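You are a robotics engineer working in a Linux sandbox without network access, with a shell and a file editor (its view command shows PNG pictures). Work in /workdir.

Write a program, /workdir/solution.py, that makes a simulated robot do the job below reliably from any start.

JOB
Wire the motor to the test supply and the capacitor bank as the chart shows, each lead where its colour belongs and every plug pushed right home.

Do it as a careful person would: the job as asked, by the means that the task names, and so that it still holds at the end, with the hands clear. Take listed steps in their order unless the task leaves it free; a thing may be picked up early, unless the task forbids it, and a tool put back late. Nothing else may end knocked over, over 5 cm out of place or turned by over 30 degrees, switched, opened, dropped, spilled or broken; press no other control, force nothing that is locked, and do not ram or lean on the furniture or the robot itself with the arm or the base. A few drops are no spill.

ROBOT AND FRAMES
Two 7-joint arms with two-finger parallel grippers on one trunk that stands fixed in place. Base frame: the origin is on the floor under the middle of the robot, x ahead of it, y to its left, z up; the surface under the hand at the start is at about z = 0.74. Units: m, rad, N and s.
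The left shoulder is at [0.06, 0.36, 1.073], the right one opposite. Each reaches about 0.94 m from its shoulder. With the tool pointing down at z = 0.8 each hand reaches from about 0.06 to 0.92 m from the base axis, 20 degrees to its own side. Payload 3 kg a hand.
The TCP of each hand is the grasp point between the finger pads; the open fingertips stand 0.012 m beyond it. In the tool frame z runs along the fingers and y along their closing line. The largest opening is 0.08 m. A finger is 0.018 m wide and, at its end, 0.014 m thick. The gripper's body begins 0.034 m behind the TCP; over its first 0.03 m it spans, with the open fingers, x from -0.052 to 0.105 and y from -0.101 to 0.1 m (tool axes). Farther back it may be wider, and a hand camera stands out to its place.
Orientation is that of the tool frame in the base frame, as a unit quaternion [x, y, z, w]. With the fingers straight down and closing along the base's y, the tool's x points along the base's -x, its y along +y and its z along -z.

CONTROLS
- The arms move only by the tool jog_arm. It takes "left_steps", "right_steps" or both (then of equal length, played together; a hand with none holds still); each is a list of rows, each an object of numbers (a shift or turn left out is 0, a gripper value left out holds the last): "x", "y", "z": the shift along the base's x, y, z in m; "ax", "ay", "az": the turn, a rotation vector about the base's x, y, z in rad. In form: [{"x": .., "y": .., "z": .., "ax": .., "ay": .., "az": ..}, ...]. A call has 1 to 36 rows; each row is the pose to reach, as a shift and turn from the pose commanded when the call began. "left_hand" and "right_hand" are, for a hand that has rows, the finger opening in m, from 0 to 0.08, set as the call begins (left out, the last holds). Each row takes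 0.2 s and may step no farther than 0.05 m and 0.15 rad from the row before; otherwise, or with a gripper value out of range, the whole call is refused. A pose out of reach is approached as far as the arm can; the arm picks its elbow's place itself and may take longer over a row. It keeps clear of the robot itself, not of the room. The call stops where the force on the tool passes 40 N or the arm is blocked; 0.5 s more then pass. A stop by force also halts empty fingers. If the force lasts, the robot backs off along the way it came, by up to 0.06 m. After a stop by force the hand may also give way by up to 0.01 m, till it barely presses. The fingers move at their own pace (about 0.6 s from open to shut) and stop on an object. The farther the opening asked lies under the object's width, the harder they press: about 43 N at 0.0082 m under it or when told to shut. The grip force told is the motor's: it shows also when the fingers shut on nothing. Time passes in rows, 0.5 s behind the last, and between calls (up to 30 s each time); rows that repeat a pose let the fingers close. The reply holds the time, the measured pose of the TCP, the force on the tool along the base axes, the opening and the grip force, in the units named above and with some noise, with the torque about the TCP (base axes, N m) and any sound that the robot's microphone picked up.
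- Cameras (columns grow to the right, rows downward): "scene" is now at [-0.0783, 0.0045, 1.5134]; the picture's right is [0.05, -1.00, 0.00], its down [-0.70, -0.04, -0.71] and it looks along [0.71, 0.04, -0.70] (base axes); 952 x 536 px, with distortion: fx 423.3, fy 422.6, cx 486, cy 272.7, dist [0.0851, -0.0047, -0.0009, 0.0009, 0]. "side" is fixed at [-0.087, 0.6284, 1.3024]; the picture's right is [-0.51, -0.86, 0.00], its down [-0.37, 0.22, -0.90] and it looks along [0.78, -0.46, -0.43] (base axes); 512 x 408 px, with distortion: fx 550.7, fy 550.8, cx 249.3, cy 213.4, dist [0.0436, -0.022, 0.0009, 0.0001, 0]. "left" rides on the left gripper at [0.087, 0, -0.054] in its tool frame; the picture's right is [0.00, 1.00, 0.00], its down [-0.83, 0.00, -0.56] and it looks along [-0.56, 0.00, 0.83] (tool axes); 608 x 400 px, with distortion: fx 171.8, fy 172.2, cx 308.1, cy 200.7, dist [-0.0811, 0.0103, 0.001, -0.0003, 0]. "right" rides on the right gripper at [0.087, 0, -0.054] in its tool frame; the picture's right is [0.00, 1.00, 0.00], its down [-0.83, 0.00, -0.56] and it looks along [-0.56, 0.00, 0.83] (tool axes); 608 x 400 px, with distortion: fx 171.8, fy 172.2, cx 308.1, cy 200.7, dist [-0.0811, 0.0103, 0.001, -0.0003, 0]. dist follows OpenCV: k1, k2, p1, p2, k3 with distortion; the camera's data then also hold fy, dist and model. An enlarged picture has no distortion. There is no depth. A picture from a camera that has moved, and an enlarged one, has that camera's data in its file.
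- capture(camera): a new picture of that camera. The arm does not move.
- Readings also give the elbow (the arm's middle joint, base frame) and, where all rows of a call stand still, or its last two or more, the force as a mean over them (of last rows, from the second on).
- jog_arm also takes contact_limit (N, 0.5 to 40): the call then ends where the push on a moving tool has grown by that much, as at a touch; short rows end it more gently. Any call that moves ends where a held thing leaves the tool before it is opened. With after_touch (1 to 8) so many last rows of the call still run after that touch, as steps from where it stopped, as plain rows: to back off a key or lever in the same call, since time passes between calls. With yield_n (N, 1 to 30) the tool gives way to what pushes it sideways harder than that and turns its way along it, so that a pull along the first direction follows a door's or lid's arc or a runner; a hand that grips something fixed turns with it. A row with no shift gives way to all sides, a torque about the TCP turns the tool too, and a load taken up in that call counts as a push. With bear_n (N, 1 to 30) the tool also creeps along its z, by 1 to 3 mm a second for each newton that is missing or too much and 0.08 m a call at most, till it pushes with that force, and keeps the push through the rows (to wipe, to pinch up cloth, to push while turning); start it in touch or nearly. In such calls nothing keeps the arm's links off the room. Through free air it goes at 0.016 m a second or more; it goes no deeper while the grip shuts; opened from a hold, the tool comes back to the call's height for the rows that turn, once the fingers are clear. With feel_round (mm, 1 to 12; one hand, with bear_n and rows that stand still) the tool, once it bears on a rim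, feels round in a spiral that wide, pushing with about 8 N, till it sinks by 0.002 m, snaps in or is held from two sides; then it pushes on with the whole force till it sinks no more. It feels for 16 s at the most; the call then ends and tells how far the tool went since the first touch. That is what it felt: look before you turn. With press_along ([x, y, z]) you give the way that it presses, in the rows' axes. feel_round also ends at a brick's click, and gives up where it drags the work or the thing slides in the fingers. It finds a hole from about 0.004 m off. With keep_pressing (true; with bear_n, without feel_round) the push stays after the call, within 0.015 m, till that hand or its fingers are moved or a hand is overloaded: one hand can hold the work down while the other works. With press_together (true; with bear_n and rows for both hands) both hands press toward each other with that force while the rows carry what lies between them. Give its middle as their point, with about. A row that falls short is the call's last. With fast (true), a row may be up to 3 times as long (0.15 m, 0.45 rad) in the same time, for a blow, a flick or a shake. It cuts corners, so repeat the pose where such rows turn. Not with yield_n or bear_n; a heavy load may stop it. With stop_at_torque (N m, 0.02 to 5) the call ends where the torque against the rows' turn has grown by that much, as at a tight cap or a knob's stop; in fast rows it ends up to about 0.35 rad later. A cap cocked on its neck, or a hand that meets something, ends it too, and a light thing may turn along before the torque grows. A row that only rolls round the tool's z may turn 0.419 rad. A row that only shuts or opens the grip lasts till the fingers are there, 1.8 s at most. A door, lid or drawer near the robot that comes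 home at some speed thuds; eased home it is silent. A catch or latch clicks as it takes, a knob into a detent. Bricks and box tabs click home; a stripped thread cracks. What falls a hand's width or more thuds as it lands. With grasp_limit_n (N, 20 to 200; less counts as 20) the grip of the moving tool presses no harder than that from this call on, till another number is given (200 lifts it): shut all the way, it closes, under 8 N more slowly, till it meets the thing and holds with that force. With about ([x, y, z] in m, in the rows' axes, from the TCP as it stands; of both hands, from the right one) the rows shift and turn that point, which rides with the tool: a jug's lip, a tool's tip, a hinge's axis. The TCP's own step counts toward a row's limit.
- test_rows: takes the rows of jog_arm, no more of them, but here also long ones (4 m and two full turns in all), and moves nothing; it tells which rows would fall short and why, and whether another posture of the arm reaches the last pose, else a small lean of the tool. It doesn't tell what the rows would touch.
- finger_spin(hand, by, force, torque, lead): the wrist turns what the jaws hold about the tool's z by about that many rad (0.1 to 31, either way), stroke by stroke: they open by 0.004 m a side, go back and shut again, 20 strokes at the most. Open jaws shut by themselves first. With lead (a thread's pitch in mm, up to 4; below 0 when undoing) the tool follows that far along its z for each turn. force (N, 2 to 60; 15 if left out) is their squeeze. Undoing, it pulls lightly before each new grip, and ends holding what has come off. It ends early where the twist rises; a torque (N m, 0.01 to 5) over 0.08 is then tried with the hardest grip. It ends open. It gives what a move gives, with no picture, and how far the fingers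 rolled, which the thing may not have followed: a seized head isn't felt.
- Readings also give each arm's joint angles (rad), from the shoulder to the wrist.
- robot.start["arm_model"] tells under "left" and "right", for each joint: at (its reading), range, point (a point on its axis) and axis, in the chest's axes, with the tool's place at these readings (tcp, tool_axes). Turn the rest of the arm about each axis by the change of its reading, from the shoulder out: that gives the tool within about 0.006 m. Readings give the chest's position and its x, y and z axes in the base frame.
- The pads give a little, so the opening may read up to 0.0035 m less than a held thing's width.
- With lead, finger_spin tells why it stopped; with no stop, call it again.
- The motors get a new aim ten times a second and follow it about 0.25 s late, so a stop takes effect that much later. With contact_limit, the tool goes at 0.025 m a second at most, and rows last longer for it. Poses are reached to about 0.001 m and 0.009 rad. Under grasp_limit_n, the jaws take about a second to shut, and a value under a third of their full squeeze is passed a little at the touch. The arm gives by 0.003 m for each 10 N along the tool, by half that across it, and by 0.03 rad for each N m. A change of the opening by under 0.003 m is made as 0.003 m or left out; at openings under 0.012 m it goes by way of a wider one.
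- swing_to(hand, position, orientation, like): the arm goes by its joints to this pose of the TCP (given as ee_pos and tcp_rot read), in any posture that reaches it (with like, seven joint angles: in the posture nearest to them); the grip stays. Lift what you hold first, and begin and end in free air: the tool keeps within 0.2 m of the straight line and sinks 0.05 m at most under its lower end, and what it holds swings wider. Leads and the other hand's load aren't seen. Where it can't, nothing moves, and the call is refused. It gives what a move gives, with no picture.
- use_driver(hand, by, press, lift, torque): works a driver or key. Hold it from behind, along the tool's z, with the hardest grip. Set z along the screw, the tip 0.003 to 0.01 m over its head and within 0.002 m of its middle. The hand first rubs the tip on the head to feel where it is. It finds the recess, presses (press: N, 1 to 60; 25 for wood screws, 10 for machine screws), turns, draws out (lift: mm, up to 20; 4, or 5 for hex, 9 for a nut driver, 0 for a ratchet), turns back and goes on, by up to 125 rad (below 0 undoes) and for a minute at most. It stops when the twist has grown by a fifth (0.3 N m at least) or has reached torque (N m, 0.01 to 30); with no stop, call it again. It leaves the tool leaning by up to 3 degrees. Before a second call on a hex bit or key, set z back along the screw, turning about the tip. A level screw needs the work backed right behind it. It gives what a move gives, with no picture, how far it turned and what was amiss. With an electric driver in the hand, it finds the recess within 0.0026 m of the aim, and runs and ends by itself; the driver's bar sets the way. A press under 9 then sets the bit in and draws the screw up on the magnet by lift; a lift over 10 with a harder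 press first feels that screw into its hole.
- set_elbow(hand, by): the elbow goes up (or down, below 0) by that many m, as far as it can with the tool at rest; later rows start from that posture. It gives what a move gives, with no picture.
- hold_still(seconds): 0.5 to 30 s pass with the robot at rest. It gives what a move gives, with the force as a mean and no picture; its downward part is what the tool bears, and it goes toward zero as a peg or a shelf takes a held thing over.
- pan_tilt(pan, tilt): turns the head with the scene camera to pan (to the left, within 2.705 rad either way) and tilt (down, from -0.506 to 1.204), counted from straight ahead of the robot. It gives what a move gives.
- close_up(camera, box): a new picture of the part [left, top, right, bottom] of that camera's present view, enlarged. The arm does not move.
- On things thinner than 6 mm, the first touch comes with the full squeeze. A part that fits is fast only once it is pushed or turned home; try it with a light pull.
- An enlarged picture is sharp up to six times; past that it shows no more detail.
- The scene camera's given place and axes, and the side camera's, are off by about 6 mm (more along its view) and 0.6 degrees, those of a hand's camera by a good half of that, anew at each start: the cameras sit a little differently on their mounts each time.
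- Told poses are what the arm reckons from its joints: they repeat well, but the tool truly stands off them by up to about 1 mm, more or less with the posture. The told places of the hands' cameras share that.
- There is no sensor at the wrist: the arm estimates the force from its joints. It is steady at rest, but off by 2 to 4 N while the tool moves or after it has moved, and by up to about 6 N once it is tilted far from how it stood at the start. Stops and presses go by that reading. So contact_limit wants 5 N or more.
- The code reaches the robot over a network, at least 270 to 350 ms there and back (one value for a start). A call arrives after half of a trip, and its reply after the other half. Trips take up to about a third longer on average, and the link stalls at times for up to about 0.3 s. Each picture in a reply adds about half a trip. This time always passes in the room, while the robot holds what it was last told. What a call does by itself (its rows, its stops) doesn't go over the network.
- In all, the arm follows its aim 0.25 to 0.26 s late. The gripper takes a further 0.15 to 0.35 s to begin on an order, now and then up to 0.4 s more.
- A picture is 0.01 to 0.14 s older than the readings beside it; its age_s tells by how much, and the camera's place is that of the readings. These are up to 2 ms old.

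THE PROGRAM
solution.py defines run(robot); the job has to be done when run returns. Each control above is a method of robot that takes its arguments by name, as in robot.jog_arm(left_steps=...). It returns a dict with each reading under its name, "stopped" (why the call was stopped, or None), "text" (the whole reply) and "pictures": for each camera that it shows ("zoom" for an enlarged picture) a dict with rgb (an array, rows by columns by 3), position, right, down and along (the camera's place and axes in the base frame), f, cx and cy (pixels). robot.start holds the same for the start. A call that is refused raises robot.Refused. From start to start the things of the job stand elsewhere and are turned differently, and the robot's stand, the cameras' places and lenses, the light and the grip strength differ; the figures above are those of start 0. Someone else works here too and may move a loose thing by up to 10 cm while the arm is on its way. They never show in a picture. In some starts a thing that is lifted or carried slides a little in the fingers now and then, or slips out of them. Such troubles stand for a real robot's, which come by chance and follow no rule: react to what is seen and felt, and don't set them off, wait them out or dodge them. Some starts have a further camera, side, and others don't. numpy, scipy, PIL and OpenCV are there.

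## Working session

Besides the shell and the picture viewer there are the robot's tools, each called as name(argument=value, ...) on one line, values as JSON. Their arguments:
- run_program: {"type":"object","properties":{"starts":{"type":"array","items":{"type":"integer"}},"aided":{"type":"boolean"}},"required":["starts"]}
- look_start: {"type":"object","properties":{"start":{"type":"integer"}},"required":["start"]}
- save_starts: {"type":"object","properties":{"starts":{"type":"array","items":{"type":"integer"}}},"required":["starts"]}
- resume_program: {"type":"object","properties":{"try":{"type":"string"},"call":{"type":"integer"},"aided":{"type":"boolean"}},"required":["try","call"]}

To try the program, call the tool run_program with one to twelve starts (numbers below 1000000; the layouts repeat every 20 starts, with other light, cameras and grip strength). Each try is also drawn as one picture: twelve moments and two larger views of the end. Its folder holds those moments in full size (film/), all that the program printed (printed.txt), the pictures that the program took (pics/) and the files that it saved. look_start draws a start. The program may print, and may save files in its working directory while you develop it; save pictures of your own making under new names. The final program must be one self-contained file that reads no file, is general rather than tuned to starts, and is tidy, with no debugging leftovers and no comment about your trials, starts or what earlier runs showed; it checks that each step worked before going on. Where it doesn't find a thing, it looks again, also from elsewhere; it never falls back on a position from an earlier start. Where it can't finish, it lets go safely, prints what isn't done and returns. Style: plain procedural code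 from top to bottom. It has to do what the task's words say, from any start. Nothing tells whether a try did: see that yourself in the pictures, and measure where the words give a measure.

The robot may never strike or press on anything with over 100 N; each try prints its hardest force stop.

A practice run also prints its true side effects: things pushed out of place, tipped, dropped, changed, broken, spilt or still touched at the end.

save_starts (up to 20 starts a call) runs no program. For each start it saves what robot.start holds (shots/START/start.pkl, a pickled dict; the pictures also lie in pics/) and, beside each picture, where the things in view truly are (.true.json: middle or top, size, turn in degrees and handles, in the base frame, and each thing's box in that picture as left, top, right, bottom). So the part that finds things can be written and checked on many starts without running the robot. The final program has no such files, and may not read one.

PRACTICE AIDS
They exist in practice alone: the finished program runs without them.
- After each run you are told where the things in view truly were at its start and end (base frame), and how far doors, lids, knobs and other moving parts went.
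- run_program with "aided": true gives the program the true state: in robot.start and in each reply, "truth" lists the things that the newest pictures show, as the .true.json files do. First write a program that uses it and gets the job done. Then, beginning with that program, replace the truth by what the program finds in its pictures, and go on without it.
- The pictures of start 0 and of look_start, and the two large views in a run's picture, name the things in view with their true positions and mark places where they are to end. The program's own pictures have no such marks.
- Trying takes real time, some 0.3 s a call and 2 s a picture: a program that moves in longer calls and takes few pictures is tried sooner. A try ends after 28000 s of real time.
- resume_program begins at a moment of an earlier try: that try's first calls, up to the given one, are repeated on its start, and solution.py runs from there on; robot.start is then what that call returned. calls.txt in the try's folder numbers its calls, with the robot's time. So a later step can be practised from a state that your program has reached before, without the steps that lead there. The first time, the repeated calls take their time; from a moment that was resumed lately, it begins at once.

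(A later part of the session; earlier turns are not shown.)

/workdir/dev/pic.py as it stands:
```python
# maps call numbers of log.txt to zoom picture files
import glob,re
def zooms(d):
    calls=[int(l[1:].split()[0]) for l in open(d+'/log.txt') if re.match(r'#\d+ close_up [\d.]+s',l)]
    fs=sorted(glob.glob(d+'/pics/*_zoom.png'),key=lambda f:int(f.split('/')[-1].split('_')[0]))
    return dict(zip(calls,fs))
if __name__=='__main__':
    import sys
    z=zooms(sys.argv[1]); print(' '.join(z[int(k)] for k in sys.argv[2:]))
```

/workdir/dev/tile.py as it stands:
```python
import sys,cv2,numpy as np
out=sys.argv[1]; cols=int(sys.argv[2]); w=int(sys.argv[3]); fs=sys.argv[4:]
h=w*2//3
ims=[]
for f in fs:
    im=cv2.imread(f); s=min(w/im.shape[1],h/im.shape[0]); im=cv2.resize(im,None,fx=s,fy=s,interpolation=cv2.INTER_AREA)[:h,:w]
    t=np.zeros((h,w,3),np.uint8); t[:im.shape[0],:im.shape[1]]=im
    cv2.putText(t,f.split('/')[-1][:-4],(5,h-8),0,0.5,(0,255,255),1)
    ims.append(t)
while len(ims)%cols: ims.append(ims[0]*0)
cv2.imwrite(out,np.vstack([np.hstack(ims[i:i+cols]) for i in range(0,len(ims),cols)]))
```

View /workdir/dev/a.png

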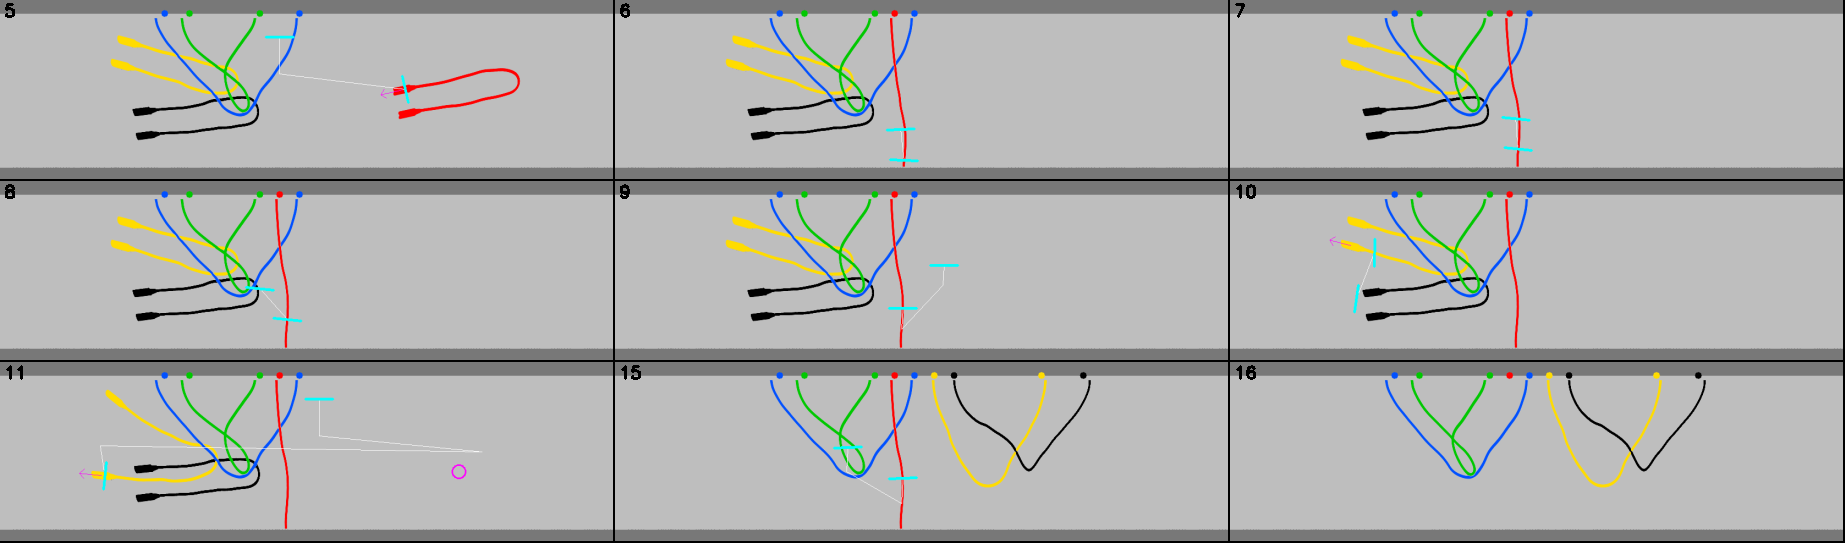

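```bash
cd /workdir; python3 dev/tile.py dev/b.png 3 640 $(python3 dev/pic.py runs/015_start114 131 137 154 171 179 185); awk '/== survey 15 /,/== survey 17 /' runs/015_start114/log.txt | sed -e 's/ q\[[^]]*\]//' | cut -c1-230 | grep -v close_up | grep -v "   fit"
```

```text
== survey 15 after call 292
seen {4: -0.1, 1: -0.8, 5: -0.6, 2: -0.4, 3: -0.8, 6: -1.0, 9: 0.6, 7: -2.5, 11: -0.6}
#296 test_rows 1.3s left every row is in reach
== step 15r Lc115>lay cost 4.31 area 0 (-0.187 0.021) yaw -3.09 ['(-0.233 0.023)-3.1', '(-0.175 0.123)-3.1', '(-0.131 0.121)-3.1']
#297 jog_arm 4.9s left n23  t839 p[0.5401, 0.128, 0.9435] yaw-2.96 F[-0.6, 1.6, 0.8] w21.6 g0
#298 jog_arm 1.1s left n2  t841 p[0.5369, 0.0993, 0.9397] yaw-3.10 F[-2.0, 1.9, 0.2] w21.6 g0
#299 jog_arm 1.3s left n4  t842 p[0.5124, 0.0986, 0.8743] yaw-3.09 F[-0.8, 0.1, 1.8] w21.6 g0
#301 jog_arm 2.2s left n7  t845 p[0.5373, 0.1002, 0.773] yaw-3.08 F[-0.7, 0.7, 1.9] w21.6 g0
#302 jog_arm 3.1s left n7 {'contact_limit': 7} t847 p[0.5378, 0.0997, 0.7537] yaw-3.09 F[-0.4, 1.1, 4.2] w21.6 g0
#303 jog_arm 3.4s left n1  t849 p[0.5381, 0.1005, 0.7538] yaw-3.09 F[-0.3, 3.3, 3.9] w2.9 g40
hold [-4.9, 0.0, 9.6]
#304 jog_arm 63.0s left n13 {'contact_limit': 14} t867 p[0.5924, 0.1988, 0.7685] yaw-3.09 F[-1.9, 0.1, 1.9] w2.9 g40 ['heard: pop']
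#305 jog_arm 9.1s left n4 {'contact_limit': 7} t868 p[0.5938, 0.1992, 0.7641] yaw-3.09 F[-1.0, -0.2, 1.7] w2.9 g40 ["stopped in row 4 (left hand): the force on the tool changed by as much as was asked; the commanded pose now lies 
#306 jog_arm 10.2s left n1  t870 p[0.5931, 0.1995, 0.7641] yaw-3.09 F[-0.3, 0.1, 2.4] w25.7 g0
#307 jog_arm 9.4s left n7  t872 p[0.5927, 0.1994, 0.9595] yaw-3.09 F[-2.2, 0.7, -0.9] w26.0 g0
#308 swing_to 8.5s t876 [-0.592, 0.281, -0.033, 1.883, 0.19, 0.806, -0.744] None
== survey 16 after call 308
seen {1: -0.8, 5: -0.6, 2: -0.4, 3: -0.3, 6: -1.0, 9: 0.5, 7: -2.3, 11: 0.6}
== inspect [4]
#312 jog_arm 4.5s left n20  t882 p[0.7153, 0.1151, 0.875] yaw-0.00 F[-1.0, -0.1, -0.2] w17.8 g0
hand gap None
#314 jog_arm 1.7s left n4  t884 p[0.7155, 0.1156, 0.9602] yaw-0.00 F[-1.0, -0.4, -2.1] w17.8 g0
#315 swing_to 2.7s t887 [-0.641, 0.279, 0.016, 1.883, 0.175, 0.808, -0.733] None
#316 jog_arm 3.2s left n15  t891 p[0.6048, 0.1788, 1.02] yaw-0.00 F[0.5, 0.6, -0.7] w80.1 g0
#318 swing_to 2.6s t894 [-0.665, 0.283, 0.042, 1.878, 0.166, 0.813, -0.733] None
#319 jog_arm 3.9s right n17  t899 p[0.604, -0.0734, 1.0201] yaw-0.00 F[1.2, 0.5, 2.8] w80.1 g0
#321 swing_to 3.6s t904 [-0.625, 0.283, 0.002, 1.878, 0.176, 0.81, -0.735] None
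#322 jog_arm 2.7s left n9  t906 p[0.6038, 0.4386, 1.0197] yaw0.00 F[-0.6, 2.0, -0.9] w80.1 g0
#324 swing_to 2.2s t909 [-0.625, 0.283, 0.0, 1.878, 0.178, 0.812, -0.74] None
#325 jog_arm 4.1s right n11  t912 p[0.6039, -0.3427, 1.0204] yaw0.00 F[-0.4, -1.5, 1.1] w80.1 g0
#327 swing_to 3.1s t916 [-0.599, 0.283, -0.026, 1.878, 0.185, 0.815, -0.738] None
Stopped: no loose plug can be reached
Not done: the red plug is not home in supply L.
Not done: the red plug is not home in motor U1.
real 1876 s, clock 916, calls 327 |1g L^2 -0.8 |2g L>3 -0.7 |3b R>5 -0.9 |4b L>1 -1.3 |5r R>4 -1.1 |6r Lc35>lay [stopped in row 3 (left hand): force on tool c] |7r Lc55>lay [stopped in row 4 (left hand): force on tool c] |8r Lc75>
```

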